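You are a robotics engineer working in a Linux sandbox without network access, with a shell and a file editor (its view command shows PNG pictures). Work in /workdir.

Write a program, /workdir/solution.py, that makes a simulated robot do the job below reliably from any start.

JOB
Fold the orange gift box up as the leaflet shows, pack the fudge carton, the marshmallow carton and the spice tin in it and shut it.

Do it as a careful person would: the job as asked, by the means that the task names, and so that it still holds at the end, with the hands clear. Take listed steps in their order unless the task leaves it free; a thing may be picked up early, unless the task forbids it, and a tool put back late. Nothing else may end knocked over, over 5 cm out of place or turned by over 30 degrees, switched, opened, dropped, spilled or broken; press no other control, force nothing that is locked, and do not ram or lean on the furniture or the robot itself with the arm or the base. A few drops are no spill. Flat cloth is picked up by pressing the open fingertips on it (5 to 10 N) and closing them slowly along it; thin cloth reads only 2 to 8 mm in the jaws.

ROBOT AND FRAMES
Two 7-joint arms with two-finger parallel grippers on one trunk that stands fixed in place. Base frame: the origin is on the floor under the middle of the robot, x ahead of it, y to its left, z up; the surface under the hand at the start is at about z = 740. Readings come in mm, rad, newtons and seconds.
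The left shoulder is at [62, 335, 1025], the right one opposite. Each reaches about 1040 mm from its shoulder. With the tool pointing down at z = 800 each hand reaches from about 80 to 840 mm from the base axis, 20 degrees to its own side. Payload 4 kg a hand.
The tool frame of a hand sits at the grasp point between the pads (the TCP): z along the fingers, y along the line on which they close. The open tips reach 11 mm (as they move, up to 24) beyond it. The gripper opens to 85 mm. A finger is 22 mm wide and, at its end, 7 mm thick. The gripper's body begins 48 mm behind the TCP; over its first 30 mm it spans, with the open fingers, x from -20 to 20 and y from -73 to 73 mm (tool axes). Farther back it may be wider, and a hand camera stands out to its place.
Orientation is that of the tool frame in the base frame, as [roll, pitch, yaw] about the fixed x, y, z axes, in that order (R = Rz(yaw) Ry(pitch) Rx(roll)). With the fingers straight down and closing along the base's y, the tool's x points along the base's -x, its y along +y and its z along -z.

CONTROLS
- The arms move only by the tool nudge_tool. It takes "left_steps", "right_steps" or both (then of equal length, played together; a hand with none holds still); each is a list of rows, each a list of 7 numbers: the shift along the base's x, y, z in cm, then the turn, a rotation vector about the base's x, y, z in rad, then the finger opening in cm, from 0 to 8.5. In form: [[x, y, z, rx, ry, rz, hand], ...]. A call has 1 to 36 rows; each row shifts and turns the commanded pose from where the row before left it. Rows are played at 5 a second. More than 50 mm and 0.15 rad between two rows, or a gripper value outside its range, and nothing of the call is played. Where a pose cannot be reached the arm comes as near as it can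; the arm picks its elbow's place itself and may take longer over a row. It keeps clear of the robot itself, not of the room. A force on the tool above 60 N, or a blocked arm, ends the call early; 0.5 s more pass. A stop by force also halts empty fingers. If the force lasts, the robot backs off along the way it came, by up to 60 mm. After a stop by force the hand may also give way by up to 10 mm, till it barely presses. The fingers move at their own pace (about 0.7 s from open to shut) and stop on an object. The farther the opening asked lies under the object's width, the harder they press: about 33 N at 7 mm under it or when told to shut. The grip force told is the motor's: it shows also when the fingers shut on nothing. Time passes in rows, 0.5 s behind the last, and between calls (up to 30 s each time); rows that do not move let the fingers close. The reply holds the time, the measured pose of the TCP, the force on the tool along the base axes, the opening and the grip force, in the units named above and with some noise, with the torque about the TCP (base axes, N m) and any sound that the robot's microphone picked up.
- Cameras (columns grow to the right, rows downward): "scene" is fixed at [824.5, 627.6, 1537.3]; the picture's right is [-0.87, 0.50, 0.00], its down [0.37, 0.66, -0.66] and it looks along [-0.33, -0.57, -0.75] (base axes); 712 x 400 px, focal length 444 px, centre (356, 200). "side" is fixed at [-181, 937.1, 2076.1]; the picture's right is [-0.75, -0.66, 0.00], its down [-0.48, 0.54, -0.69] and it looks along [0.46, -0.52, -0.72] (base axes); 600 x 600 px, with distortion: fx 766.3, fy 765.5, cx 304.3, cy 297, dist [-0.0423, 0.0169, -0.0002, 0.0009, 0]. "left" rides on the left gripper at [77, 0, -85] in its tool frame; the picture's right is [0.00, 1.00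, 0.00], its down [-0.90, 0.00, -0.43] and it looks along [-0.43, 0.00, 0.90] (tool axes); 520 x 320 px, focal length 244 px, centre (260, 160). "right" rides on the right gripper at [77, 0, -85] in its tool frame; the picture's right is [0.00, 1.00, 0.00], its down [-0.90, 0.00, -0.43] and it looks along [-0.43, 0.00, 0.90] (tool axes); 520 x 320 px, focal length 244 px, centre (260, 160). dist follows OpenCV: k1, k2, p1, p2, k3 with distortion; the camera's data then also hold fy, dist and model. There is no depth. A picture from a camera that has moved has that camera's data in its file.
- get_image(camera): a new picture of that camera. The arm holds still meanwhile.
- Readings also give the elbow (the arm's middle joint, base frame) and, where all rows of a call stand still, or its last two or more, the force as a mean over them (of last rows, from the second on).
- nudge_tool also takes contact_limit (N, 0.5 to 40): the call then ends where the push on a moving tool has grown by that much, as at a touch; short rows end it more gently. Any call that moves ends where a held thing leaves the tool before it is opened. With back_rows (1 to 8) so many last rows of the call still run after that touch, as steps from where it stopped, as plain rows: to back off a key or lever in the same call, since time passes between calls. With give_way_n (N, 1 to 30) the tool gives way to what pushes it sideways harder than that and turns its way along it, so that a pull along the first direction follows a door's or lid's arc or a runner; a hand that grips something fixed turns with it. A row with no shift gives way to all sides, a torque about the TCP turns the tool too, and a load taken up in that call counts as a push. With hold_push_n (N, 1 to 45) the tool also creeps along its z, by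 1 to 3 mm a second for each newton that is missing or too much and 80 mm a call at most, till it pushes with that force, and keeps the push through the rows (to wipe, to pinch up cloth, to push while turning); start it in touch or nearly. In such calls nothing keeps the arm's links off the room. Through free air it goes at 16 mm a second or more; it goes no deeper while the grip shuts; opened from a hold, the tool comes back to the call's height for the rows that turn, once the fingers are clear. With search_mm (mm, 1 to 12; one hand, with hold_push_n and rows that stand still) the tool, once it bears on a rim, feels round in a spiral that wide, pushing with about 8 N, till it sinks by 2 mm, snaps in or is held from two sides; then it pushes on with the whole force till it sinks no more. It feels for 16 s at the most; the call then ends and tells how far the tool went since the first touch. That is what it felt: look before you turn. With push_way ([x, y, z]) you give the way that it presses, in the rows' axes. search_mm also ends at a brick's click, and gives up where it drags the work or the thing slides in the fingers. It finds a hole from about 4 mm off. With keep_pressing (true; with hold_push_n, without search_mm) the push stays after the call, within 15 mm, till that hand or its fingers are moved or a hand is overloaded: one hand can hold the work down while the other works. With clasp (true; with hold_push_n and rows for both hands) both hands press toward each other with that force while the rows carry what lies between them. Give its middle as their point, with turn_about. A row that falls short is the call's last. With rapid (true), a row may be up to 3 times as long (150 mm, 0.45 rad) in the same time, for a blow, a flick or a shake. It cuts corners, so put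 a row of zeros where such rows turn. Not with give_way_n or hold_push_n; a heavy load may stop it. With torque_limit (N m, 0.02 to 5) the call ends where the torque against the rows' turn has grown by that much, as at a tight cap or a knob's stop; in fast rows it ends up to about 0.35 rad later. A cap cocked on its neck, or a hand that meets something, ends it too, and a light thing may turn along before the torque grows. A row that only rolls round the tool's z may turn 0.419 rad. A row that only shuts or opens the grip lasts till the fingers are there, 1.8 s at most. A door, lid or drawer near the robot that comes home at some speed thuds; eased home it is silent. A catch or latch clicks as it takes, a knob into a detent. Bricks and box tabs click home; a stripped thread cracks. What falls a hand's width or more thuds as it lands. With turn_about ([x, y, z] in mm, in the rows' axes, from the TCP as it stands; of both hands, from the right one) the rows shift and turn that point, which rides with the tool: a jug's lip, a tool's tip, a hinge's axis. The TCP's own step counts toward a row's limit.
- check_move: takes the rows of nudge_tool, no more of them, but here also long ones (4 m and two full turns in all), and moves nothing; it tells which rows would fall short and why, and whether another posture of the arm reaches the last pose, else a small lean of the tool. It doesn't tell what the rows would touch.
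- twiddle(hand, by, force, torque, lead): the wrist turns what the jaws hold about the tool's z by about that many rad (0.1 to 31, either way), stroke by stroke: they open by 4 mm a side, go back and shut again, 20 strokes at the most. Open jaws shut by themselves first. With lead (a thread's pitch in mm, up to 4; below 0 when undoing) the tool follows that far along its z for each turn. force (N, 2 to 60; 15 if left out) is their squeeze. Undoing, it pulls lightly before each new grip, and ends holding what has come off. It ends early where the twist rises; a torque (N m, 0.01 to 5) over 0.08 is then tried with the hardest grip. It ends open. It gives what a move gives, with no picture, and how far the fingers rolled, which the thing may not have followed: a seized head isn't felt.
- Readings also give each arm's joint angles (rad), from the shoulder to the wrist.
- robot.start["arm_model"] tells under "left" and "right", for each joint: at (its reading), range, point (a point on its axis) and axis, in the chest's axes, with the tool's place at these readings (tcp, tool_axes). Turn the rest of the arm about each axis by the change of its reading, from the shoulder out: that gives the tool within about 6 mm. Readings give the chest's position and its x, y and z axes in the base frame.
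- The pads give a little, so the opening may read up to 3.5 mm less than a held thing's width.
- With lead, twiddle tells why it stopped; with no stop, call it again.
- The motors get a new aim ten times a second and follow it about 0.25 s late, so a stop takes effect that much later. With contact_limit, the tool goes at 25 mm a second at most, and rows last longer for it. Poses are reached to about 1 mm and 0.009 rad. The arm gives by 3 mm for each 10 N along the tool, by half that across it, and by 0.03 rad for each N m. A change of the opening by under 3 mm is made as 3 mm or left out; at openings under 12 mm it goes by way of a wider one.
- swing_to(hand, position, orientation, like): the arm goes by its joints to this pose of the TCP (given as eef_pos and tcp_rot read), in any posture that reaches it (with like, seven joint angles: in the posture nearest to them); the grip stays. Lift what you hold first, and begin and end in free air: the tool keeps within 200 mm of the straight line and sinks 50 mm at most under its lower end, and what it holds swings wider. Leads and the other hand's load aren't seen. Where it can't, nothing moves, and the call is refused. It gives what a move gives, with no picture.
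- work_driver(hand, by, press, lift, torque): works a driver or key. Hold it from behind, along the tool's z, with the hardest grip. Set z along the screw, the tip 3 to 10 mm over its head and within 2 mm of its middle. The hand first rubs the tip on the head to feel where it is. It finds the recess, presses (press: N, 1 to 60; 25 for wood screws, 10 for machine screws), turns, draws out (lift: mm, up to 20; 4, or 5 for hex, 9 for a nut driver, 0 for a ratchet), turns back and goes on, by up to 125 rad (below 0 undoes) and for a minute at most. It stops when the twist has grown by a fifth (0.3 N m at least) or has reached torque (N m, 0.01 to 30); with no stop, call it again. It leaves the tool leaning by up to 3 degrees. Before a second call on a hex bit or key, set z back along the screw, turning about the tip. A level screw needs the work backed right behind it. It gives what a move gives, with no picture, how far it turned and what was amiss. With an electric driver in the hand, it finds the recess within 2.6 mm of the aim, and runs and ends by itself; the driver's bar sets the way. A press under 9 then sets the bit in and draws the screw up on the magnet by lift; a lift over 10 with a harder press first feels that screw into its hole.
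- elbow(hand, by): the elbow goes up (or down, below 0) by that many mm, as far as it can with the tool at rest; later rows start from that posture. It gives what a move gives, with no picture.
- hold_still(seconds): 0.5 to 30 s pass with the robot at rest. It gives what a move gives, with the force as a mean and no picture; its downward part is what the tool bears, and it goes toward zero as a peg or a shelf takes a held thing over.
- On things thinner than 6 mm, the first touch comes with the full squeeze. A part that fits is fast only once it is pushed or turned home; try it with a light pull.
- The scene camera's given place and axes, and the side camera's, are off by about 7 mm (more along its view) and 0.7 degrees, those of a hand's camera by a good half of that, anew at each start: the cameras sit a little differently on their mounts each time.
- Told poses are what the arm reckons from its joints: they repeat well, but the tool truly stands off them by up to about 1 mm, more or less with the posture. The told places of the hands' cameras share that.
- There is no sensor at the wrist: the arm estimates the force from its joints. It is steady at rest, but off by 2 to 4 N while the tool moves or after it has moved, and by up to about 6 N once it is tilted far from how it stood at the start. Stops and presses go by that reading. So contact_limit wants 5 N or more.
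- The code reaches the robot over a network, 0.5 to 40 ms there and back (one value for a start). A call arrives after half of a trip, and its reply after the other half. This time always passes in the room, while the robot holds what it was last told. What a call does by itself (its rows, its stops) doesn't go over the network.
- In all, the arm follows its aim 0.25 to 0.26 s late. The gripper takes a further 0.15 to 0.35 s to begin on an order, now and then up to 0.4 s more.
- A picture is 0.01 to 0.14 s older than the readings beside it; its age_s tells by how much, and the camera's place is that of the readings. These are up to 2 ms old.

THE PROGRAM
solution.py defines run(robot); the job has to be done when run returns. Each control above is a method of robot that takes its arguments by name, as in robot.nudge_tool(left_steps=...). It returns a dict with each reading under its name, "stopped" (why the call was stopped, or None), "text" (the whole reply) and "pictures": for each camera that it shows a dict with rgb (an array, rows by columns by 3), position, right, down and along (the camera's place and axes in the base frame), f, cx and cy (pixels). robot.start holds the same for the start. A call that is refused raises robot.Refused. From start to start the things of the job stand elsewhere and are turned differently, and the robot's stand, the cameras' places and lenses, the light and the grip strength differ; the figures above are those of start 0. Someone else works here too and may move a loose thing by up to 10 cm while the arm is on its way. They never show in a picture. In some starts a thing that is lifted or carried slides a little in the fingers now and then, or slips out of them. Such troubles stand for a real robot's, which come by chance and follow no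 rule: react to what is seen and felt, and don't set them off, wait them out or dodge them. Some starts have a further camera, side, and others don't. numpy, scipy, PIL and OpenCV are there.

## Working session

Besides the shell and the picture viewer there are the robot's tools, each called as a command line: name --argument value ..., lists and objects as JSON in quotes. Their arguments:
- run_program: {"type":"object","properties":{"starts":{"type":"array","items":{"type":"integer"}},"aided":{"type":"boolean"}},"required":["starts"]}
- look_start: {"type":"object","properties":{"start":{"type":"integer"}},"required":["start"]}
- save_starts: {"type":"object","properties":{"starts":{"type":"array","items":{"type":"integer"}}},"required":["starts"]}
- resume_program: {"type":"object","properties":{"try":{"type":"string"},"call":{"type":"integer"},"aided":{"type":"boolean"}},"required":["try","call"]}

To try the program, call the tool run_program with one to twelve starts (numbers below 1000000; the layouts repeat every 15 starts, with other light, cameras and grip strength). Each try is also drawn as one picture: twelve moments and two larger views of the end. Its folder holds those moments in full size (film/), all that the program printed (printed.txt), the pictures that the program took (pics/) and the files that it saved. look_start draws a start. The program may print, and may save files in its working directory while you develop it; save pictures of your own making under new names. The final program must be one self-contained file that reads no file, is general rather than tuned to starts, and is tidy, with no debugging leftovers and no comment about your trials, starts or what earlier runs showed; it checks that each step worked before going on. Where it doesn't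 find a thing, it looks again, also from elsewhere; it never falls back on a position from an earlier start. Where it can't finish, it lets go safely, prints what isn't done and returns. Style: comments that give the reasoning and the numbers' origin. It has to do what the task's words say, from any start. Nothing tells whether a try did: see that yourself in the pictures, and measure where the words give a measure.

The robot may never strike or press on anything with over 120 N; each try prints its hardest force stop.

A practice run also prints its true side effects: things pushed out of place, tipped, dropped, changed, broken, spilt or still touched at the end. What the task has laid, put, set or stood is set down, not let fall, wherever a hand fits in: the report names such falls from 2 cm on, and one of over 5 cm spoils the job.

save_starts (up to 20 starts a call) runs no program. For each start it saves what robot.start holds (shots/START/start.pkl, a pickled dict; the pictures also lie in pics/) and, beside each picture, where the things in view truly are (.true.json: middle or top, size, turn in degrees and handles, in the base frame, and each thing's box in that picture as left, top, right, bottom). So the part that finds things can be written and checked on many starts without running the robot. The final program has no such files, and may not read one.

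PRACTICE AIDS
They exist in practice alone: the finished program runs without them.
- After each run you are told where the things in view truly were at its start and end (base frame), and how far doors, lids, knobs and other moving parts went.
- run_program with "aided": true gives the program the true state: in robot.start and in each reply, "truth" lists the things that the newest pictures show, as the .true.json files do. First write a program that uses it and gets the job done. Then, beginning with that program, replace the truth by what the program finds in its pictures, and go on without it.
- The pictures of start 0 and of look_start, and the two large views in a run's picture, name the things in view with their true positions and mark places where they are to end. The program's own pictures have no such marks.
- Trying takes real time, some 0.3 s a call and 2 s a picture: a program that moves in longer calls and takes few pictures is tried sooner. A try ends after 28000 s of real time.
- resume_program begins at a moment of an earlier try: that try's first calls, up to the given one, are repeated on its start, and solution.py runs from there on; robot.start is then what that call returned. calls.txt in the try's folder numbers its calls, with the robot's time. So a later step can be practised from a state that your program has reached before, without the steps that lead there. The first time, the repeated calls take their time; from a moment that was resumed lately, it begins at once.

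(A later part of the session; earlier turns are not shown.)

View /tmp/m0.png

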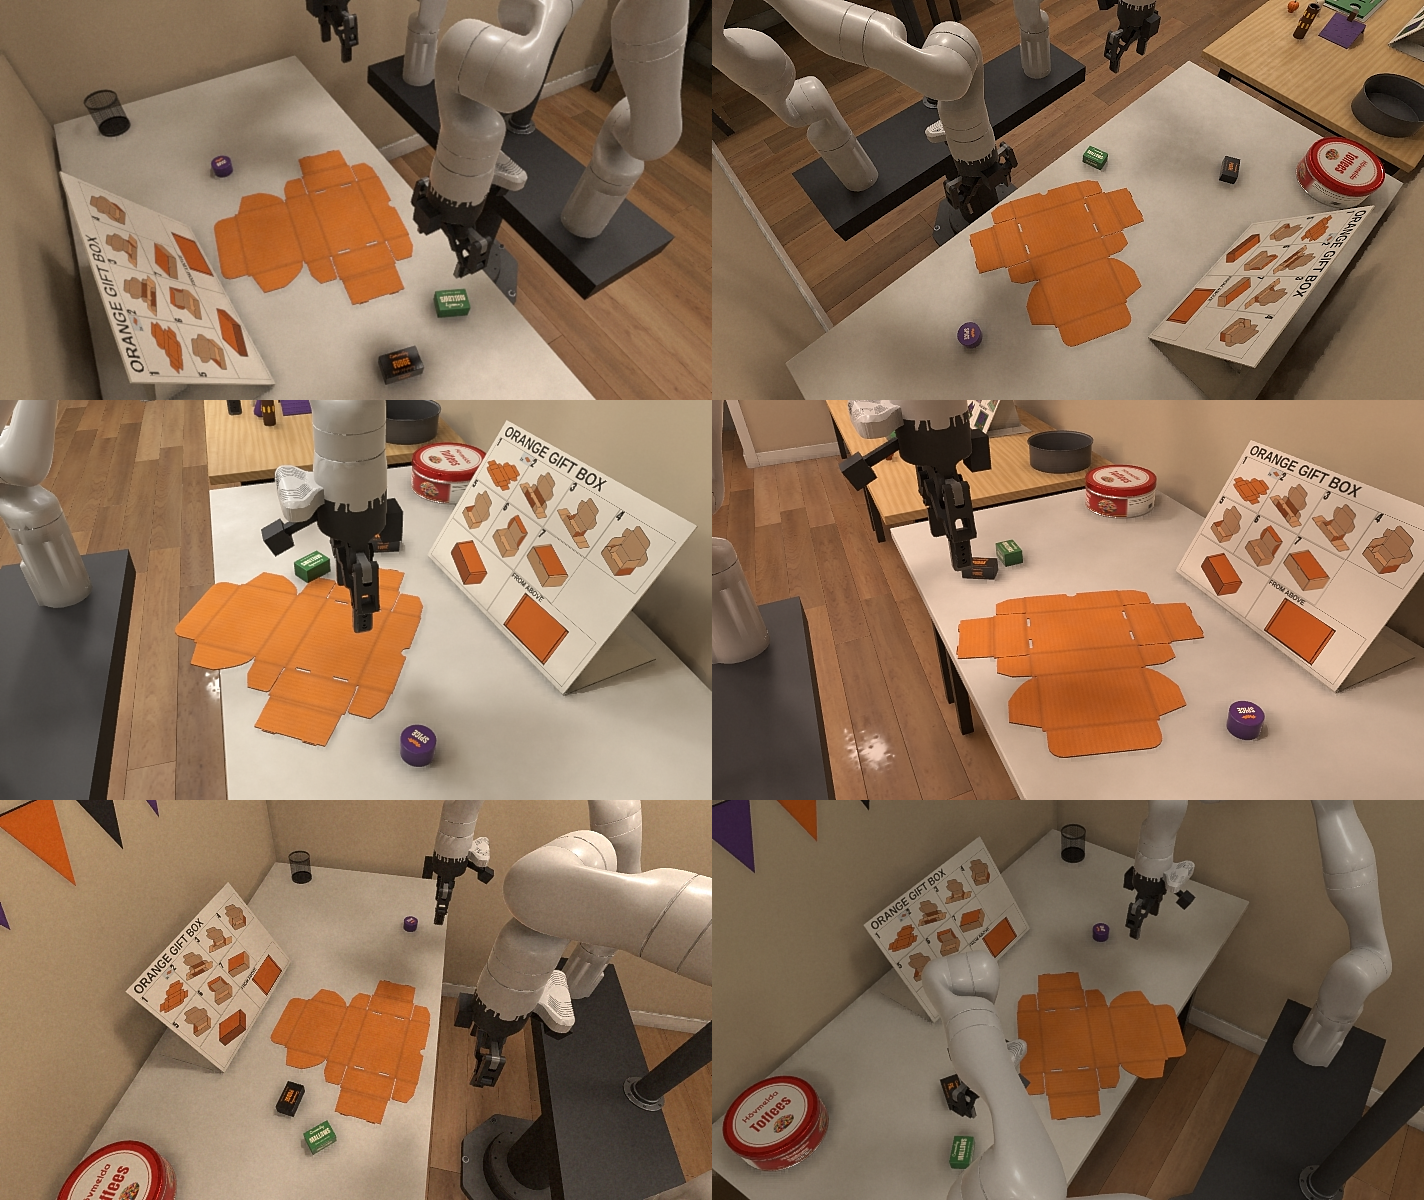

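View /tmp/m6.png

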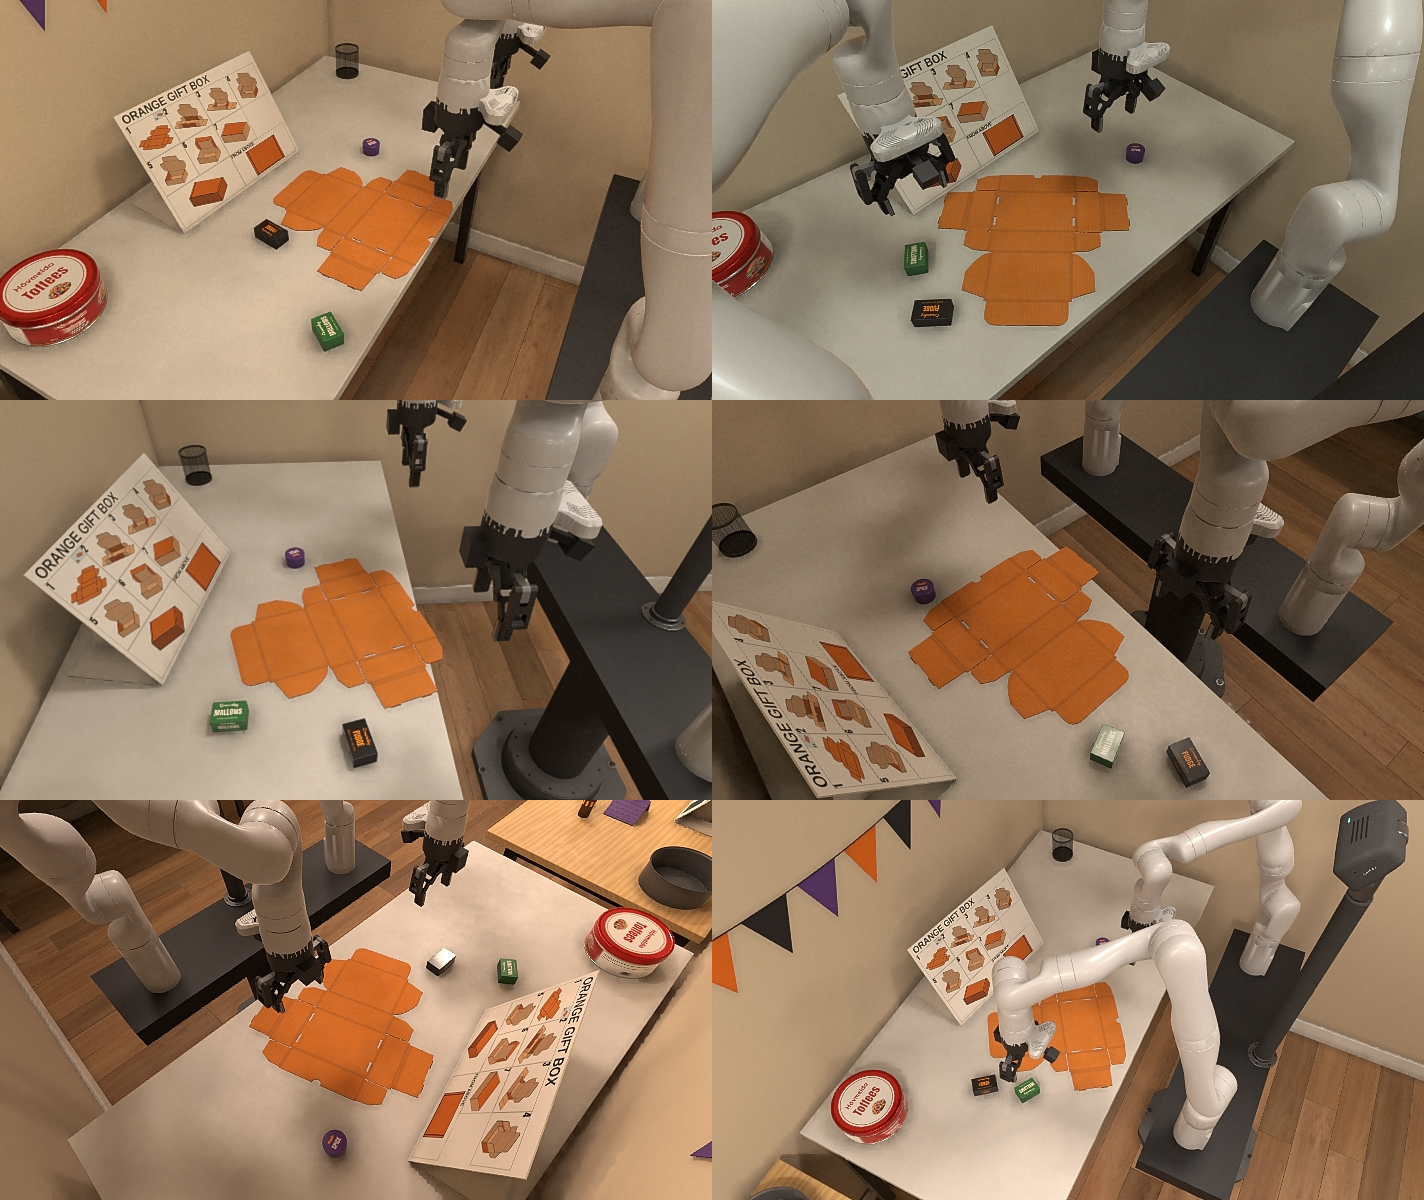

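```bash
cd /workdir; python3 -c "
from PIL import Image
im=Image.open('shots/3/pics/000_scene.png').crop((450,30,712,300)).resize((1048,1080),Image.LANCZOS); im.save('/tmp/a.png')
"; grep -o '\"name\": \"[^\"]*\"' -h shots/*/pics/*.true.json | sort | uniq -c
```

```text
     60 "name": "fudge carton"
     60 "name": "marshmallow carton"
     56 "name": "orange gift box back wall"
     52 "name": "orange gift box front wall"
     60 "name": "orange gift box inside"
     36 "name": "orange gift box left back ear"
     44 "name": "orange gift box left front ear"
     36 "name": "orange gift box left inner wall"
     28 "name": "orange gift box left lid wing"
     48 "name": "orange gift box left outer wall"
     36 "name": "orange gift box left wall top"
     32 "name": "orange gift box lid"
     48 "name": "orange gift box right back ear"
     48 "name": "orange gift box right front ear"
     40 "name": "orange gift box right inner wall"
     36 "name": "orange gift box right lid wing"
     44 "name": "orange gift box right outer wall"
     44 "name": "orange gift box right wall top"
     32 "name": "orange gift box tuck flap"
     60 "name": "orange gift box"
     60 "name": "spice tin"grep: warning: stray \ before "
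grep: warning: stray \ before "
grep: warning: stray \ before "
grep: warning: stray \ before "
```

View /tmp/a.png

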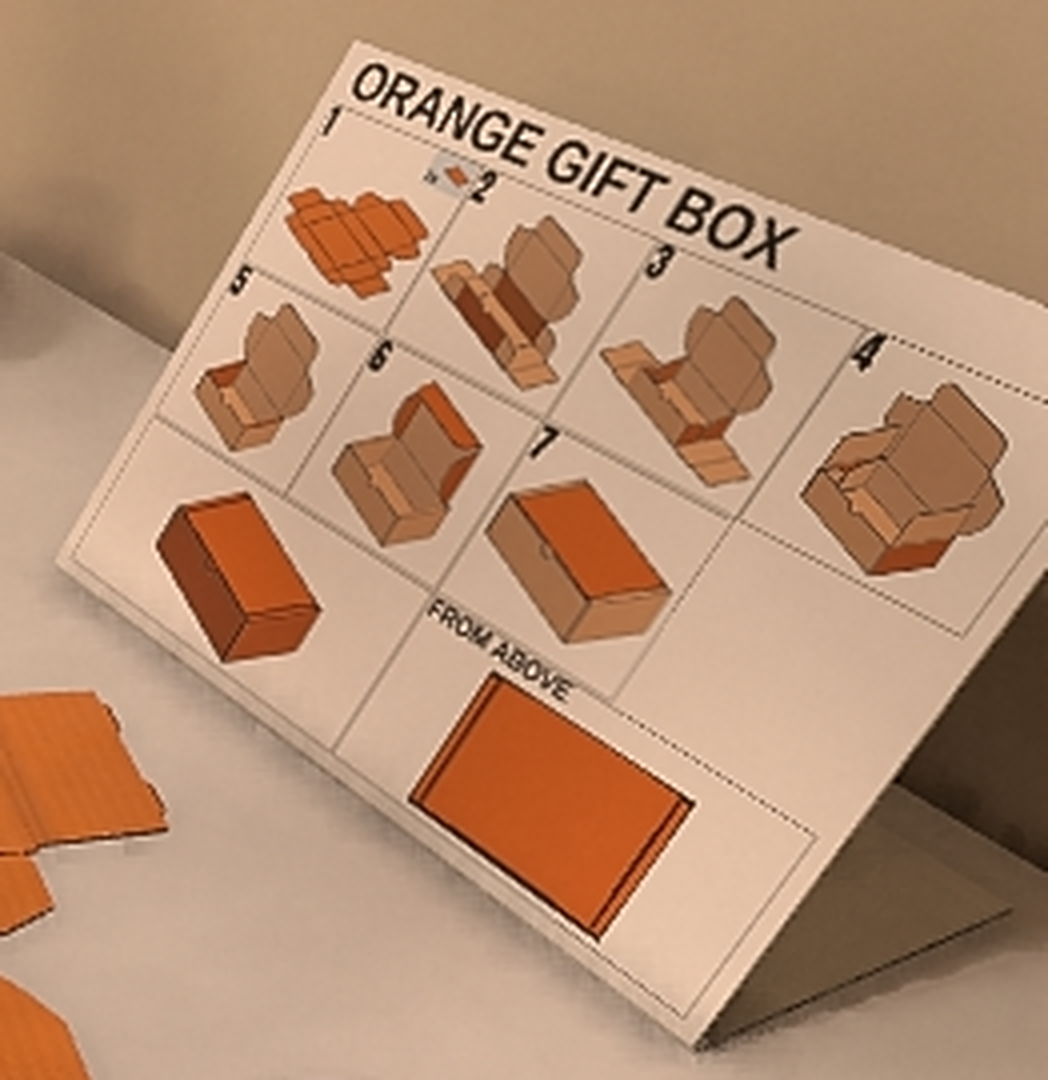

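```bash
cd /workdir; cat > /tmp/g.py <<'E'
import json,glob
import numpy as np
from collections import defaultdict
D=defaultdict(lambda: defaultdict(list))
for s in range(15):
    T={}
    for f in glob.glob(f'shots/{s}/pics/*.true.json'):
        for x in json.load(open(f))['things']: T[x['name']]=x
    b=T['orange gift box']
    # refine yaw
    ax=[]
    c=np.array(b['centre']);y=np.radians(b['yaw'])
    R=np.array([[np.cos(y),-np.sin(y),0],[np.sin(y),np.cos(y),0],[0,0,1]])
    for n,x in T.items():
        if 'moves' in x:
            D[n]['c'].append(R.T@(np.array(x['centre'])-c))
            D[n]['p'].append(R.T@(np.array(x['pivot'])-c))
            D[n]['a'].append(R.T@(np.array(x['axis'])))
            D[n]['so'].append(x['shut_open'])
            if 'handles' in x: D[n]['h'].append(R.T@(np.array(x['handles'][0])-c))
np.set_printoptions(precision=1,suppress=True)
for n in sorted(D):
    print(n[16:].ljust(18),len(D[n]['c']),{k:np.mean(v,0).round(1).tolist() for k,v in D[n].items()})
E
python3 /tmp/g.py
```

```text
back wall          14 {'c': [0.1, 90.8, 0.0], 'p': [0.4, 61.5, 0.0], 'a': [1.0, -0.0, 0.0], 'so': [90.0, 0.0]}
front wall         13 {'c': [-0.0, -90.1, 0.0], 'p': [0.1, -61.4, 0.0], 'a': [-1.0, 0.0, 0.0], 'so': [90.0, 0.0]}
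left back ear      9 {'c': [-121.9, 89.4, 0.0], 'p': [-94.8, 91.4, 0.0], 'a': [0.0, 1.0, 0.0], 'so': [90.0, 0.0], 'h': [-144.1, 85.6, 0.0]}
left front ear     11 {'c': [-122.3, -89.1, 0.0], 'p': [-94.9, -91.1, 0.0], 'a': [0.0, 1.0, 0.0], 'so': [90.0, 0.0], 'h': [-144.3, -85.0, 0.0]}
left inner wall    9 {'c': [-191.7, 0.6, 0.0], 'p': [-163.2, 0.6, 0.0], 'a': [0.0, 1.0, 0.0], 'so': [90.0, 0.0], 'h': [-212.4, 0.8, 0.0]}
left lid wing      7 {'c': [-108.0, 181.2, 0.0], 'p': [-86.6, 178.4, 0.0], 'a': [0.0, 1.0, 0.0], 'so': [90.0, 0.0], 'h': [-127.5, 194.5, 0.0]}
left outer wall    12 {'c': [-127.5, 0.4, 0.0], 'p': [-98.1, -0.1, 0.0], 'a': [0.0, 1.0, 0.0], 'so': [90.0, 0.0]}
left wall top      9 {'c': [-159.9, 0.6, 0.0], 'p': [-156.3, 0.6, 0.0], 'a': [0.0, 1.0, 0.0], 'so': [90.0, 0.0]}
lid                8 {'c': [0.3, 179.7, 0.1], 'p': [0.4, 119.6, 0.0], 'a': [1.0, 0.0, 0.0], 'so': [90.0, 0.0]}
right back ear     12 {'c': [122.7, 89.1, 0.0], 'p': [95.5, 91.2, 0.0], 'a': [-0.0, -1.0, 0.0], 'so': [90.0, 0.0], 'h': [144.7, 85.1, 0.0]}
right front ear    12 {'c': [122.2, -89.3, 0.0], 'p': [95.0, -91.1, 0.0], 'a': [-0.0, -1.0, 0.0], 'so': [90.0, 0.0], 'h': [144.4, -85.2, 0.0]}
right inner wall   10 {'c': [191.9, -0.3, 0.0], 'p': [163.1, -0.1, 0.0], 'a': [-0.0, -1.0, 0.0], 'so': [90.0, 0.0], 'h': [212.4, -0.2, 0.0]}
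right lid wing     9 {'c': [108.6, 180.9, 0.1], 'p': [87.4, 178.0, 0.1], 'a': [0.0, -1.0, 0.0], 'so': [90.0, 0.0], 'h': [128.3, 194.2, 0.1]}
right outer wall   11 {'c': [127.6, -0.2, 0.0], 'p': [98.4, -0.2, 0.0], 'a': [-0.0, -1.0, 0.0], 'so': [90.0, 0.0]}
right wall top     11 {'c': [159.9, -0.1, 0.0], 'p': [156.4, -0.2, 0.0], 'a': [-0.0, -1.0, 0.0], 'so': [90.0, 0.0]}
tuck flap          8 {'c': [0.6, 264.9, 0.1], 'p': [0.6, 239.2, 0.1], 'a': [1.0, -0.0, 0.0], 'so': [90.0, 0.0], 'h': [0.8, 282.3, 0.1]}
```

```bash
mkdir -p /workdir/dev && cd /workdir/dev && cat > lib.py <<'E'
import time, math, pickle
import numpy as np
import cv2
from scipy.spatial.transform import Rotation as Rot
np.set_printoptions(precision=1, suppress=True, linewidth=200)
def unit(v):
    v=np.asarray(v,float); return v/np.linalg.norm(v)
def frame(z,y):
    z=unit(z); y=np.asarray(y,float); y=unit(y-z*(y@z)); return np.column_stack([np.cross(y,z),y,z])
def rot(axis,deg): return Rot.from_rotvec(unit(axis)*np.radians(deg)).as_matrix()
class Rig:
    def __init__(s,robot):
        s.r=robot; s.last=robot.start; s.cmd={}; s.truth={}
        s.note(robot.start)
        for h in ('left','right'):
            s.sync(h); s.cmd[h][2]=s.last[h+'_opening']
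    def note(s,rep):
        if 'left_eef_pos' in rep: s.last=rep
        if rep.get('truth'):
            t=rep['truth']; t=t['things'] if isinstance(t,dict) else t
            for x in t: s.truth[x['name'].replace('orange gift box ','')]=x
        return rep
    def pose(s,h):
        return np.array(s.last[h+'_eef_pos'],float), Rot.from_euler('xyz',s.last[h+'_tcp_rot']).as_matrix()
    def force(s,h): return np.array(s.last[h+'_force'])
    def sync(s,h):
        p,R=s.pose(h); s.cmd[h]=[p,R,s.cmd[h][2] if h in s.cmd else 85.]
    def go(s,step=45.,turn=0.14,**kw):
        """kw: left/right = list of (p,R,open) waypoints (None keeps)"""
        paths={h:kw.pop(h) for h in ('left','right') if h in kw}
        paths={h:(w if isinstance(w,list) else [w]) for h,w in paths.items()}
        n=max(len(w) for w in paths.values())
        rows={h:[] for h in paths}; cur={h:list(s.cmd[h]) for h in paths}; st={h:[] for h in paths}
        for i in range(n):
            tg={}; m=1
            for h,w in paths.items():
                t=w[min(i,len(w)-1)]; t=[c if a is None else a for a,c in zip(t,cur[h])]; t[0]=np.asarray(t[0],float)
                rv=Rot.from_matrix(t[1]@cur[h][1].T).as_rotvec(); tg[h]=(t,rv)
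                m=max(m,math.ceil(np.linalg.norm(t[0]-cur[h][0])/step-1e-6),math.ceil(np.linalg.norm(rv)/turn-1e-6))
            for h,(t,rv) in tg.items():
                for k in range(m):
                    o=cur[h][2]+(t[2]-cur[h][2])*(k+1)/m
                    rows[h].append([*map(float,(t[0]-cur[h][0])/m/10),*map(float,rv/m),float(min(8.5,max(0,o/10)))])
                    st[h].append([cur[h][0]+(t[0]-cur[h][0])*(k+1)/m,Rot.from_rotvec(rv*(k+1)/m).as_matrix()@cur[h][1],o])
                cur[h]=t
        N=len(next(iter(rows.values())))
        for a in range(0,N,36):
            rep=s.note(s.r.nudge_tool(**{h+'_steps':r[a:a+36] for h,r in rows.items()},**kw))
            if rep['stopped']:
                print('  STOPPED',rep['stopped'])
                for h in paths: s.sync(h)
                return rep
            for h in paths: s.cmd[h]=st[h][min(a+36,N)-1]
        if 'hold_push_n' in kw or 'give_way_n' in kw:
            for h in paths: s.sync(h)
        return rep
    def pic(s,cam):
        rep=s.note(s.r.get_image(camera=cam)); return rep['pictures'][cam]
    def show(s,tag=''):
        o=f"{tag} t={s.last['t']:.1f}"
        for h in ('left','right'):
            p,R=s.pose(h)
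            o+=f" | {h[0]} {p} err {p-s.cmd[h][0]} F {s.force(h)} o {s.last[h+'_opening']}"
        print(o)
    def angles(s):
        print('   ',{''.join(w[0] for w in k.split()):v['now'] for k,v in s.truth.items() if 'now' in v}, s.truth['orange gift box']['centre'], s.truth['orange gift box']['yaw'], s.truth['orange gift box']['tilt'])
    def boxframe(s):
        b=s.truth['orange gift box']; c=np.array(b['centre'],float); c[2]=740
        return c, rot([0,0,1],b['yaw'])
DOWN=frame([0,0,-1],[0,1,0])
E
cat > e1.py <<'E'
def run(robot):
    g=Rig(robot)
    print(robot.start.keys()); print(str(robot.start['truth'])[:600])
    c,B=g.boxframe()
    t0=time.time()
    rep=g.go(left=([500,350,1000],DOWN,85),right=([600,-250,1000],DOWN,0))
    print(rep['text']); print(rep.keys(), rep['pictures'].keys(), time.time()-t0)
    print('truth' in rep, str(rep.get('truth'))[:300])
    # leaflet close-up
    g.go(right=([760,-60,930],rot([0,1,0],-25)@DOWN,85)); g.pic('right'); g.show('leaf')
    g.go(right=([740,-60,960],rot([0,1,0],-15)@DOWN,85)); g.pic('right'); g.show('leaf')
    Rv=rot([0,1,0],25.5)@DOWN
    for uv in [(0,0),(130,0),(-130,0),(0,180)]:
        p=c+B@np.array([*uv,0]); 
        cam=p+[0,0,260]
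        g.go(right=(cam-Rv@np.array([77,0,-85]),Rv,85)); g.pic('right'); g.show('blank')
    g.go(right=([600,-100,900],DOWN,0),left=([600,200,900],frame([0,-1,0],[1,0,0]),0)); g.pic('left'); g.pic('scene'); g.show()
    g.go(right=([600,-100,900],rot([0,0,1],90)@DOWN,0)); g.pic('left'); g.pic('scene'); g.show()
    g.go(right=(None,None,85)); g.pic('left'); g.show()
    g.angles()
E
cat lib.py e1.py > ../solution.py
```

```text
(no output)
```

run_program --starts '[4]' --aided true

```text
start 4: the program ran to its end; ended at 21 s after 21 calls; force stops 0; side effects: none; picture: runs/002_start4/film.png
truly, at the start (base frame, mm): orange gift box middle [591.0, -22.0, 741.0], turned -95.0 degrees; fudge carton middle [772.0, 188.0, 755.0], turned 84.0 degrees; orange gift box inside top [595.0, -22.0, 743.0], turned -95.0 degrees; marshmallow carton middle [680.0, 263.0, 756.0], turned -137.0 degrees; spice tin middle [566.0, -516.0, 756.0], turned 52.0 degrees; orange gift box right inner wall middle [576.0, -213.0, 741.0], turned to 0.0 degrees (shut 90.0, open 0.0); orange gift box right front ear middle [492.0, -136.0, 741.0], turned to -0.0 degrees (shut 90.0, open 0.0); orange gift box right wall top middle [578.0, -181.0, 741.0], turned to 0.0 degrees (shut 90.0, open 0.0); orange gift box right outer wall middle [581.0, -149.0, 741.0], turned to 0.0 degrees (shut 90.0, open 0.0); orange gift box right back ear middle [670.0, -151.0, 741.0], turned to 0.0 degrees (shut 90.0, open 0.0); orange gift box left front ear middle [512.0, 107.0, 741.0], turned to -0.0 degrees (shut 90.0, open 0.0); orange gift box front wall middle [501.0, -14.0, 741.0], turned to 0.0 degrees (shut 90.0, open 0.0); orange gift box left inner wall middle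 [607.0, 169.0, 741.0], turned to 0.0 degrees (shut 90.0, open 0.0); orange gift box left wall top middle [604.0, 138.0, 741.0], turned to 0.0 degrees (shut 90.0, open 0.0); orange gift box left outer wall middle [602.0, 105.0, 741.0], turned to 0.0 degrees (shut 90.0, open 0.0); orange gift box back wall middle [682.0, -29.0, 741.0], turned to -0.0 degrees (shut 90.0, open 0.0)
truly, at the end (base frame, mm): orange gift box middle [591.0, -22.0, 741.0], turned -95.0 degrees; fudge carton middle [772.0, 188.0, 755.0], turned 84.0 degrees; orange gift box inside top [595.0, -22.0, 743.0], turned -95.0 degrees; marshmallow carton middle [680.0, 263.0, 756.0], turned -137.0 degrees; spice tin middle [566.0, -516.0, 756.0], turned 52.0 degrees; orange gift box right outer wall middle [581.0, -149.0, 741.0], turned to 0.0 degrees (shut 90.0, open 0.0); orange gift box right front ear middle [492.0, -136.0, 741.0], turned to -0.0 degrees (shut 90.0, open 0.0); orange gift box right wall top middle [578.0, -181.0, 741.0], turned to 0.0 degrees (shut 90.0, open 0.0); orange gift box front wall middle [501.0, -14.0, 741.0], turned to 0.0 degrees (shut 90.0, open 0.0); orange gift box left inner wall middle [607.0, 169.0, 741.0], turned to 0.0 degrees (shut 90.0, open 0.0); orange gift box right inner wall middle [576.0, -213.0, 741.0], turned to 0.0 degrees (shut 90.0, open 0.0); orange gift box right back ear middle [670.0, -151.0, 741.0], turned to 0.0 degrees (shut 90.0, open 0.0); orange gift box left wall top middle [604.0, 138.0, 741.0], turned to 0.0 degrees (shut 90.0, open 0.0); orange gift box back wall middle [682.0, -29.0, 741.0], turned to -0.0 degrees (shut 90.0, open 0.0); orange gift box left outer wall middle [602.0, 105.0, 741.0], turned to 0.0 degrees (shut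 90.0, open 0.0); orange gift box left front ear middle [512.0, 107.0, 741.0], turned to -0.0 degrees (shut 90.0, open 0.0)
truly, parts that move: orange gift box right inner wall turns from 90 (shut) to 0 (open) degrees: 0 at the start, 0 to 0 on the way, 0 at the end; orange gift box right front ear turns from 90 (shut) to 0 (open) degrees: -0 at the start, -0 to -0 on the way, -0 at the end; orange gift box right wall top turns from 90 (shut) to 0 (open) degrees: 0 at the start, 0 to 0 on the way, 0 at the end; orange gift box right outer wall turns from 90 (shut) to 0 (open) degrees: 0 at the start, 0 to 0 on the way, 0 at the end; orange gift box right back ear turns from 90 (shut) to 0 (open) degrees: 0 at the start, 0 to 0 on the way, 0 at the end; orange gift box left front ear turns from 90 (shut) to 0 (open) degrees: -0 at the start, -0 to -0 on the way, -0 at the end; orange gift box front wall turns from 90 (shut) to 0 (open) degrees: 0 at the start, 0 to 0 on the way, 0 at the end; orange gift box left inner wall turns from 90 (shut) to 0 (open) degrees: 0 at the start, 0 to 0 on the way, 0 at the end
1024.7]
chest axes: [[1.0, 0.0001, 0.0], [-0.0001, 1.0, 0.0], [0.0, 0.0, 1.0]]
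dict_keys(['stopped', 'text', 't', 'left_eef_pos', 'left_tcp_rot', 'left_force', 'left_moment', 'left_opening', 'left_grasp_force', 'left_joint angles', 'left_elbow', 'right_eef_pos', 'right_tcp_rot', 'right_force', 'right_moment', 'right_opening', 'right_grasp_force', 'right_joint angles', 'right_elbow', "left joints allow a turn about the tool's z of", "right joints allow a turn about the tool's z of", 'chest position', 'chest axes', 'truth', 'pictures']) dict_keys([]) 1.897608995437622
True [{'name': 'orange gift box', 'centre': [591.0, -22.0, 741.0], 'size': [196.0, 123.0, 3.0], 'yaw': -95.0, 'tilt': 0, 'foot_top_z': [740.0, 743.0]}, {'name': 'fudge carton', 'centre': [772.0, 188.0, 755.0], 'size': [70.0, 42.0, 30.0], 'yaw': 84.0, 'tilt': 0, 'foot_top_z': [740.0, 770.0]}, {'name': 'or
leaf t=4.1 | l [499.2 350.  999.8] err [-0.8  0.  -0.2] F [0.3 1.1 0.3] o 85.2 | r [759.3 -59.1 929.8] err [-0.7  0.9 -0.2] F [2.  0.5 1.8] o 85.2
leaf t=5.2 | l [499.2 350.1 999.9] err [-0.8  0.1 -0.1] F [0.1 1.1 0.6] o 85.2 | r [740.2 -59.9 959.5] err [ 0.2  0.1 -0.5] F [ 2.7  2.  -0.2] o 85.2
blank t=6.5 | l [499.2 350.2 999.8] err [-0.8  0.2 -0.2] F [0.2 1.4 1.2] o 85.2 | r [686.6 -42.6 928.6] err [ 62.7 -20.6  38.5] F [ 1.5  1.1 -0.5] o 85.2
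blank t=8.9 | l [499.2 350.1 999.8] err [-0.8  0.1 -0.2] F [-0.4  1.4  1.5] o 85.2 | r [ 675.8 -171.7  928.5] err [ 63.2 -20.2  38.4] F [ 0.8  0.6 -0.7] o 85.2
blank t=11.4 | l [499.3 350.1 999.8] err [-0.7  0.1 -0.2] F [-0.4  1.4  1.9] o 85.2 | r [686.4 -40.1 928.7] err [  51.2 -147.6   38.6] F [ 0.9  1.  -1.4] o 85.2
blank t=12.1 | l [499.4 349.9 999.9] err [-0.6 -0.1 -0.1] F [-0.4  1.6  1.8] o 85.2 | r [692.8 -48.  927.5] err [-110.4  -10.3   37.4] F [ 2.1 -0.6 -0.8] o 85.2
 t=16.1 | l [561.  259.4 938.5] err [-39.   59.4  38.5] F [0.2 0.5 3.1] o 28.8 | r [557.9 -90.  934.7] err [-42.1  10.   34.7] F [ 1.1  0.6 -0.8] o 28.0
 t=19.3 | l [560.9 259.5 938.7] err [-39.1  59.5  38.7] F [-0.3  1.2  3.1] o 28.8 | r [558.2 -89.9 934.9] err [-41.8  10.1  34.9] F [ 1.5  0.7 -0.6] o 0.0
 t=20.9 | l [560.9 259.3 938.6] err [-39.1  59.3  38.6] F [0.  1.3 3.3] o 28.8 | r [558.2 -89.9 934.8] err [-41.8  10.1  34.8] F [ 1.5  0.8 -0.6] o 85.2
    {'riw': 0.0, 'rfe': -0.0, 'rwt': 0.0, 'row': 0.0, 'rbe': 0.0, 'lfe': -0.0, 'fw': 0.0, 'liw': 0.0, 'lwt': 0.0, 'low': 0.0, 'bw': -0.0, 'rlw': 0.0, 'l': -0.0, 'tf': -0.0, 'llw': 0.0, 'lbe': 0.0} [591.0, -22.0, 741.0] -95.0 0
```

```bash
cd /workdir; ls runs/002_start4 runs/002_start4/*/; cat runs/002_start4/calls.txt | cut -c1-400; head -40 runs/002_start4/printed.txt | cut -c1-300
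```

```text
runs/002_start4:
calls.txt
film
film.png
pics
printed.txt
solution.py

runs/002_start4/film/:
00_0s.png
01_0s.png
02_5s.png
03_5s.png
04_11s.png
05_11s.png
06_16s.png
07_16s.png
08_19s.png
09_19s.png
10_21s.png
11_21s.png

runs/002_start4/pics/:
000_left.json
000_left.png
000_right.json
000_right.png
000_scene.json
000_scene.png
000_side.json
000_side.png
003_right.json
003_right.png
006_right.json
006_right.png
008_right.json
008_right.png
010_right.json
010_right.png
013_right.json
013_right.png
015_right.json
015_right.png
017_left.json
017_left.png
018_scene.json
018_scene.png
020_left.json
020_left.png
021_scene.json
021_scene.png
023_left.json
023_left.png
1 2.4 s nudge_tool
2 4.1 s nudge_tool
3 4.1 s get_image
4 5.2 s nudge_tool
5 5.2 s get_image
6 6.5 s nudge_tool
7 6.5 s get_image
8 8.9 s nudge_tool
9 8.9 s get_image
10 11.4 s nudge_tool
11 11.4 s get_image
12 12.1 s nudge_tool
13 12.1 s get_image
14 16.1 s nudge_tool
15 16.1 s get_image
16 16.1 s get_image
17 19.3 s nudge_tool
18 19.3 s get_image
19 19.4 s get_image
20 20.9 s nudge_tool
21 20.9 s get_image
dict_keys(['stopped', 'text', 't', 'left_eef_pos', 'left_tcp_rot', 'left_force', 'left_moment', 'left_opening', 'left_grasp_force', 'left_joint angles', 'left_elbow', 'right_eef_pos', 'right_tcp_rot', 'right_force', 'right_moment', 'right_opening', 'right_grasp_force', 'right_joint angles', 'right_e
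[{'name': 'orange gift box', 'centre': [591.0, -22.0, 741.0], 'size': [196.0, 123.0, 3.0], 'yaw': -95.0, 'tilt': 0, 'foot_top_z': [740.0, 743.0]}, {'name': 'fudge carton', 'centre': [772.0, 188.0, 755.0], 'size': [70.0, 42.0, 30.0], 'yaw': 84.0, 'tilt': 0, 'foot_top_z': [740.0, 770.0]}, {'name': 'or
t: 2.4
left_eef_pos: [499.5, 350.8, 999.5]
left_tcp_rot: [-3.14, 0.002, 3.141]
left_force: [0.1, 1.5, 0.5]
left_moment: [-0.36, -0.12, -0.09]
left_opening: 85.2
left_grasp_force: 0.1
left_joint angles: [-0.7, 0.557, -1.047, 1.553, 0.492, 1.316, 2.737]
left_elbow: [221.0, 477.1, 1384.9]
right_eef_pos: [600.0, -250.1, 999.8]
right_tcp_rot: [3.14, -0.002, 3.142]
right_force: [0.7, 0.4, -0.8]
right_moment: [0.05, -0.04, 0.21]
right_opening: 0.0
right_grasp_force: 32.7
right_joint angles: [-0.274, 0.761, -0.913, 1.147, 0.578, 1.485, 2.606]
right_elbow: [334.0, -415.0, 1333.0]
left joints allow a turn about the tool's z of: [0.873, -6.283]
right joints allow a turn about the tool's z of: [6.283, -0.524]
chest position: [-0.1, -0.1, 1024.7]
chest axes: [[1.0, 0.0001, 0.0], [-0.0001, 1.0, 0.0], [0.0, 0.0, 1.0]]
dict_keys(['stopped', 'text', 't', 'left_eef_pos', 'left_tcp_rot', 'left_force', 'left_moment', 'left_opening', 'left_grasp_force', 'left_joint angles', 'left_elbow', 'right_eef_pos', 'right_tcp_rot', 'right_force', 'right_moment', 'right_opening', 'right_grasp_force', 'right_joint angles', 'right_e
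True [{'name': 'orange gift box', 'centre': [591.0, -22.0, 741.0], 'size': [196.0, 123.0, 3.0], 'yaw': -95.0, 'tilt': 0, 'foot_top_z': [740.0, 743.0]}, {'name': 'fudge carton', 'centre': [772.0, 188.0, 755.0], 'size': [70.0, 42.0, 30.0], 'yaw': 84.0, 'tilt': 0, 'foot_top_z': [740.0, 770.0]}, {'name'
leaf t=4.1 | l [499.2 350.  999.8] err [-0.8  0.  -0.2] F [0.3 1.1 0.3] o 85.2 | r [759.3 -59.1 929.8] err [-0.7  0.9 -0.2] F [2.  0.5 1.8] o 85.2
leaf t=5.2 | l [499.2 350.1 999.9] err [-0.8  0.1 -0.1] F [0.1 1.1 0.6] o 85.2 | r [740.2 -59.9 959.5] err [ 0.2  0.1 -0.5] F [ 2.7  2.  -0.2] o 85.2
blank t=6.5 | l [499.2 350.2 999.8] err [-0.8  0.2 -0.2] F [0.2 1.4 1.2] o 85.2 | r [686.6 -42.6 928.6] err [ 62.7 -20.6  38.5] F [ 1.5  1.1 -0.5] o 85.2
blank t=8.9 | l [499.2 350.1 999.8] err [-0.8  0.1 -0.2] F [-0.4  1.4  1.5] o 85.2 | r [ 675.8 -171.7  928.5] err [ 63.2 -20.2  38.4] F [ 0.8  0.6 -0.7] o 85.2
blank t=11.4 | l [499.3 350.1 999.8] err [-0.7  0.1 -0.2] F [-0.4  1.4  1.9] o 85.2 | r [686.4 -40.1 928.7] err [  51.2 -147.6   38.6] F [ 0.9  1.  -1.4] o 85.2
blank t=12.1 | l [499.4 349.9 999.9] err [-0.6 -0.1 -0.1] F [-0.4  1.6  1.8] o 85.2 | r [692.8 -48.  927.5] err [-110.4  -10.3   37.4] F [ 2.1 -0.6 -0.8] o 85.2
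 t=16.1 | l [561.  259.4 938.5] err [-39.   59.4  38.5] F [0.2 0.5 3.1] o 28.8 | r [557.9 -90.  934.7] err [-42.1  10.   34.7] F [ 1.1  0.6 -0.8] o 28.0
 t=19.3 | l [560.9 259.5 938.7] err [-39.1  59.5  38.7] F [-0.3  1.2  3.1] o 28.8 | r [558.2 -89.9 934.9] err [-41.8  10.1  34.9] F [ 1.5  0.7 -0.6] o 0.0
 t=20.9 | l [560.9 259.3 938.6] err [-39.1  59.3  38.6] F [0.  1.3 3.3] o 28.8 | r [558.2 -89.9 934.8] err [-41.8  10.1  34.8] F [ 1.5  0.8 -0.6] o 85.2
    {'riw': 0.0, 'rfe': -0.0, 'rwt': 0.0, 'row': 0.0, 'rbe': 0.0, 'lfe': -0.0, 'fw': 0.0, 'liw': 0.0, 'lwt': 0.0, 'low': 0.0, 'bw': -0.0, 'rlw': 0.0, 'l': -0.0, 'tf': -0.0, 'llw': 0.0, 'lbe': 0.0} [591.0, -22.0, 741.0] -95.0 0
```

View /workdir/runs/002_start4/film.png

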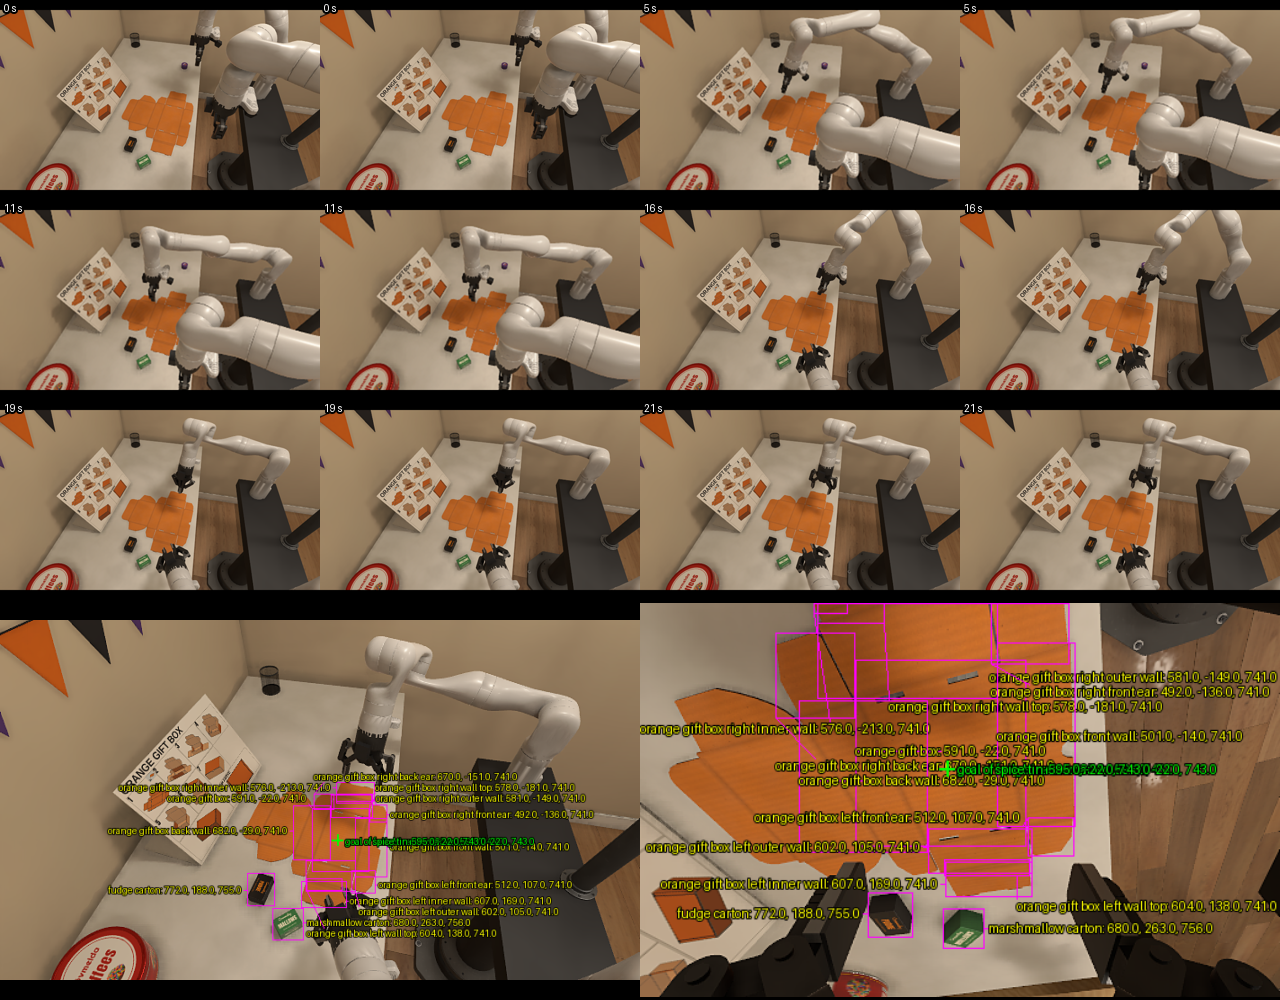

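```bash
cd /workdir; cat > dev/mont.py <<'E'
import sys
from PIL import Image, ImageDraw
# usage: mont.py out cols scale files...
out,cols,sc=sys.argv[1],int(sys.argv[2]),float(sys.argv[3]); fs=sys.argv[4:]
ims=[Image.open(f).convert('RGB') for f in fs]
ims=[i.resize((int(i.width*sc),int(i.height*sc)),Image.LANCZOS) for i in ims]
w=max(i.width for i in ims);h=max(i.height for i in ims)
W=Image.new('RGB',(w*cols,h*((len(ims)+cols-1)//cols)))
for k,(i,f) in enumerate(zip(ims,fs)):
    ImageDraw.Draw(i).text((3,3),f.split('/')[-1],fill=(0,255,255)); W.paste(i,((k%cols)*w,(k//cols)*h))
W.save(out)
E
P=runs/002_start4/pics; python3 dev/mont.py /tmp/a.png 2 1.6 $P/003_right.png $P/006_right.png $P/008_right.png $P/010_right.png
```

```text
(no output)
```

View /tmp/a.png

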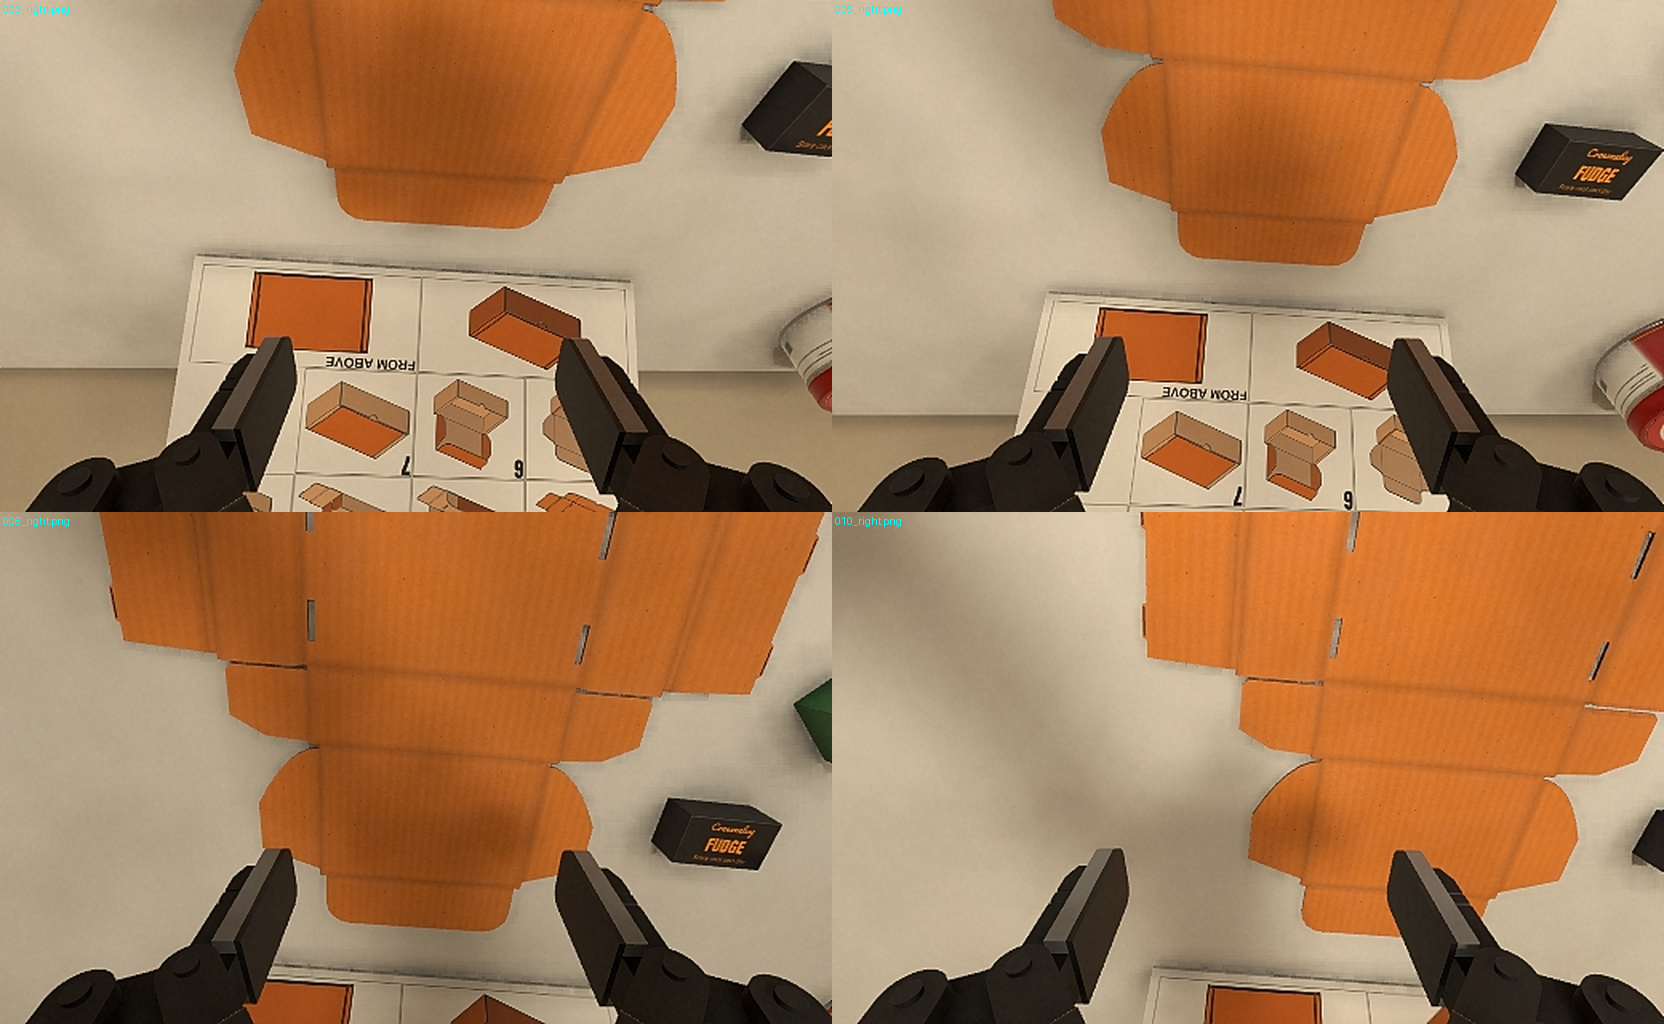

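```bash
cd /workdir; cat > dev/rect.py <<'E'
import numpy as np, cv2, pickle, json
def project(cam,P):
    d=np.asarray(P,float)-np.asarray(cam['position'])
    z=d@np.asarray(cam['along']); x=d@np.asarray(cam['right'])/z; y=d@np.asarray(cam['down'])/z
    if 'dist' in cam:
        k1,k2,p1,p2,k3=cam['dist']; r=x*x+y*y; k=1+r*(k1+r*(k2+r*k3))
        x,y=x*k+2*p1*x*y+p2*(r+2*x*x), y*k+p1*(r+2*y*y)+2*p2*x*y
    return np.stack([cam['cx']+cam['f']*x,cam['cy']+cam.get('fy',cam['f'])*y],-1),z
def rectify(cam,P):
    uv,z=project(cam,P); uv[z<1]=-1e4
    return cv2.remap(cam['rgb'],uv[...,0].astype(np.float32)-.5,uv[...,1].astype(np.float32)-.5,cv2.INTER_CUBIC)
def load(f):
    c=json.load(open(f[:-4]+'.json')); c['rgb']=cv2.imread(f)[...,::-1].copy(); return c
if __name__=='__main__':
    ims=[]
    for s in range(15):
        c=load(f'shots/{s}/pics/000_side.png')
        X,Y=np.meshgrid(np.arange(1250,250,-3.),np.arange(800,-800,-3.),indexing='ij')
        im=rectify(c,np.stack([X,Y,740+0*X],-1))
        for x in range(300,1300,100): cv2.line(im,(0,int((1250-x)/3)),(im.shape[1] if x==500 else 15,int((1250-x)/3)),(0,255,255),1)
        cv2.line(im,(267,0),(267,400),(0,255,255),1)
        cv2.putText(im,str(s),(20,30),0,1,(0,255,0),2); ims.append(im)
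    W=np.vstack([np.hstack(ims[i:i+3]) for i in range(0,15,3)])
    cv2.imwrite('/tmp/a.png',W[...,::-1])
E
python3 dev/rect.py
```

```text
(no output)
```

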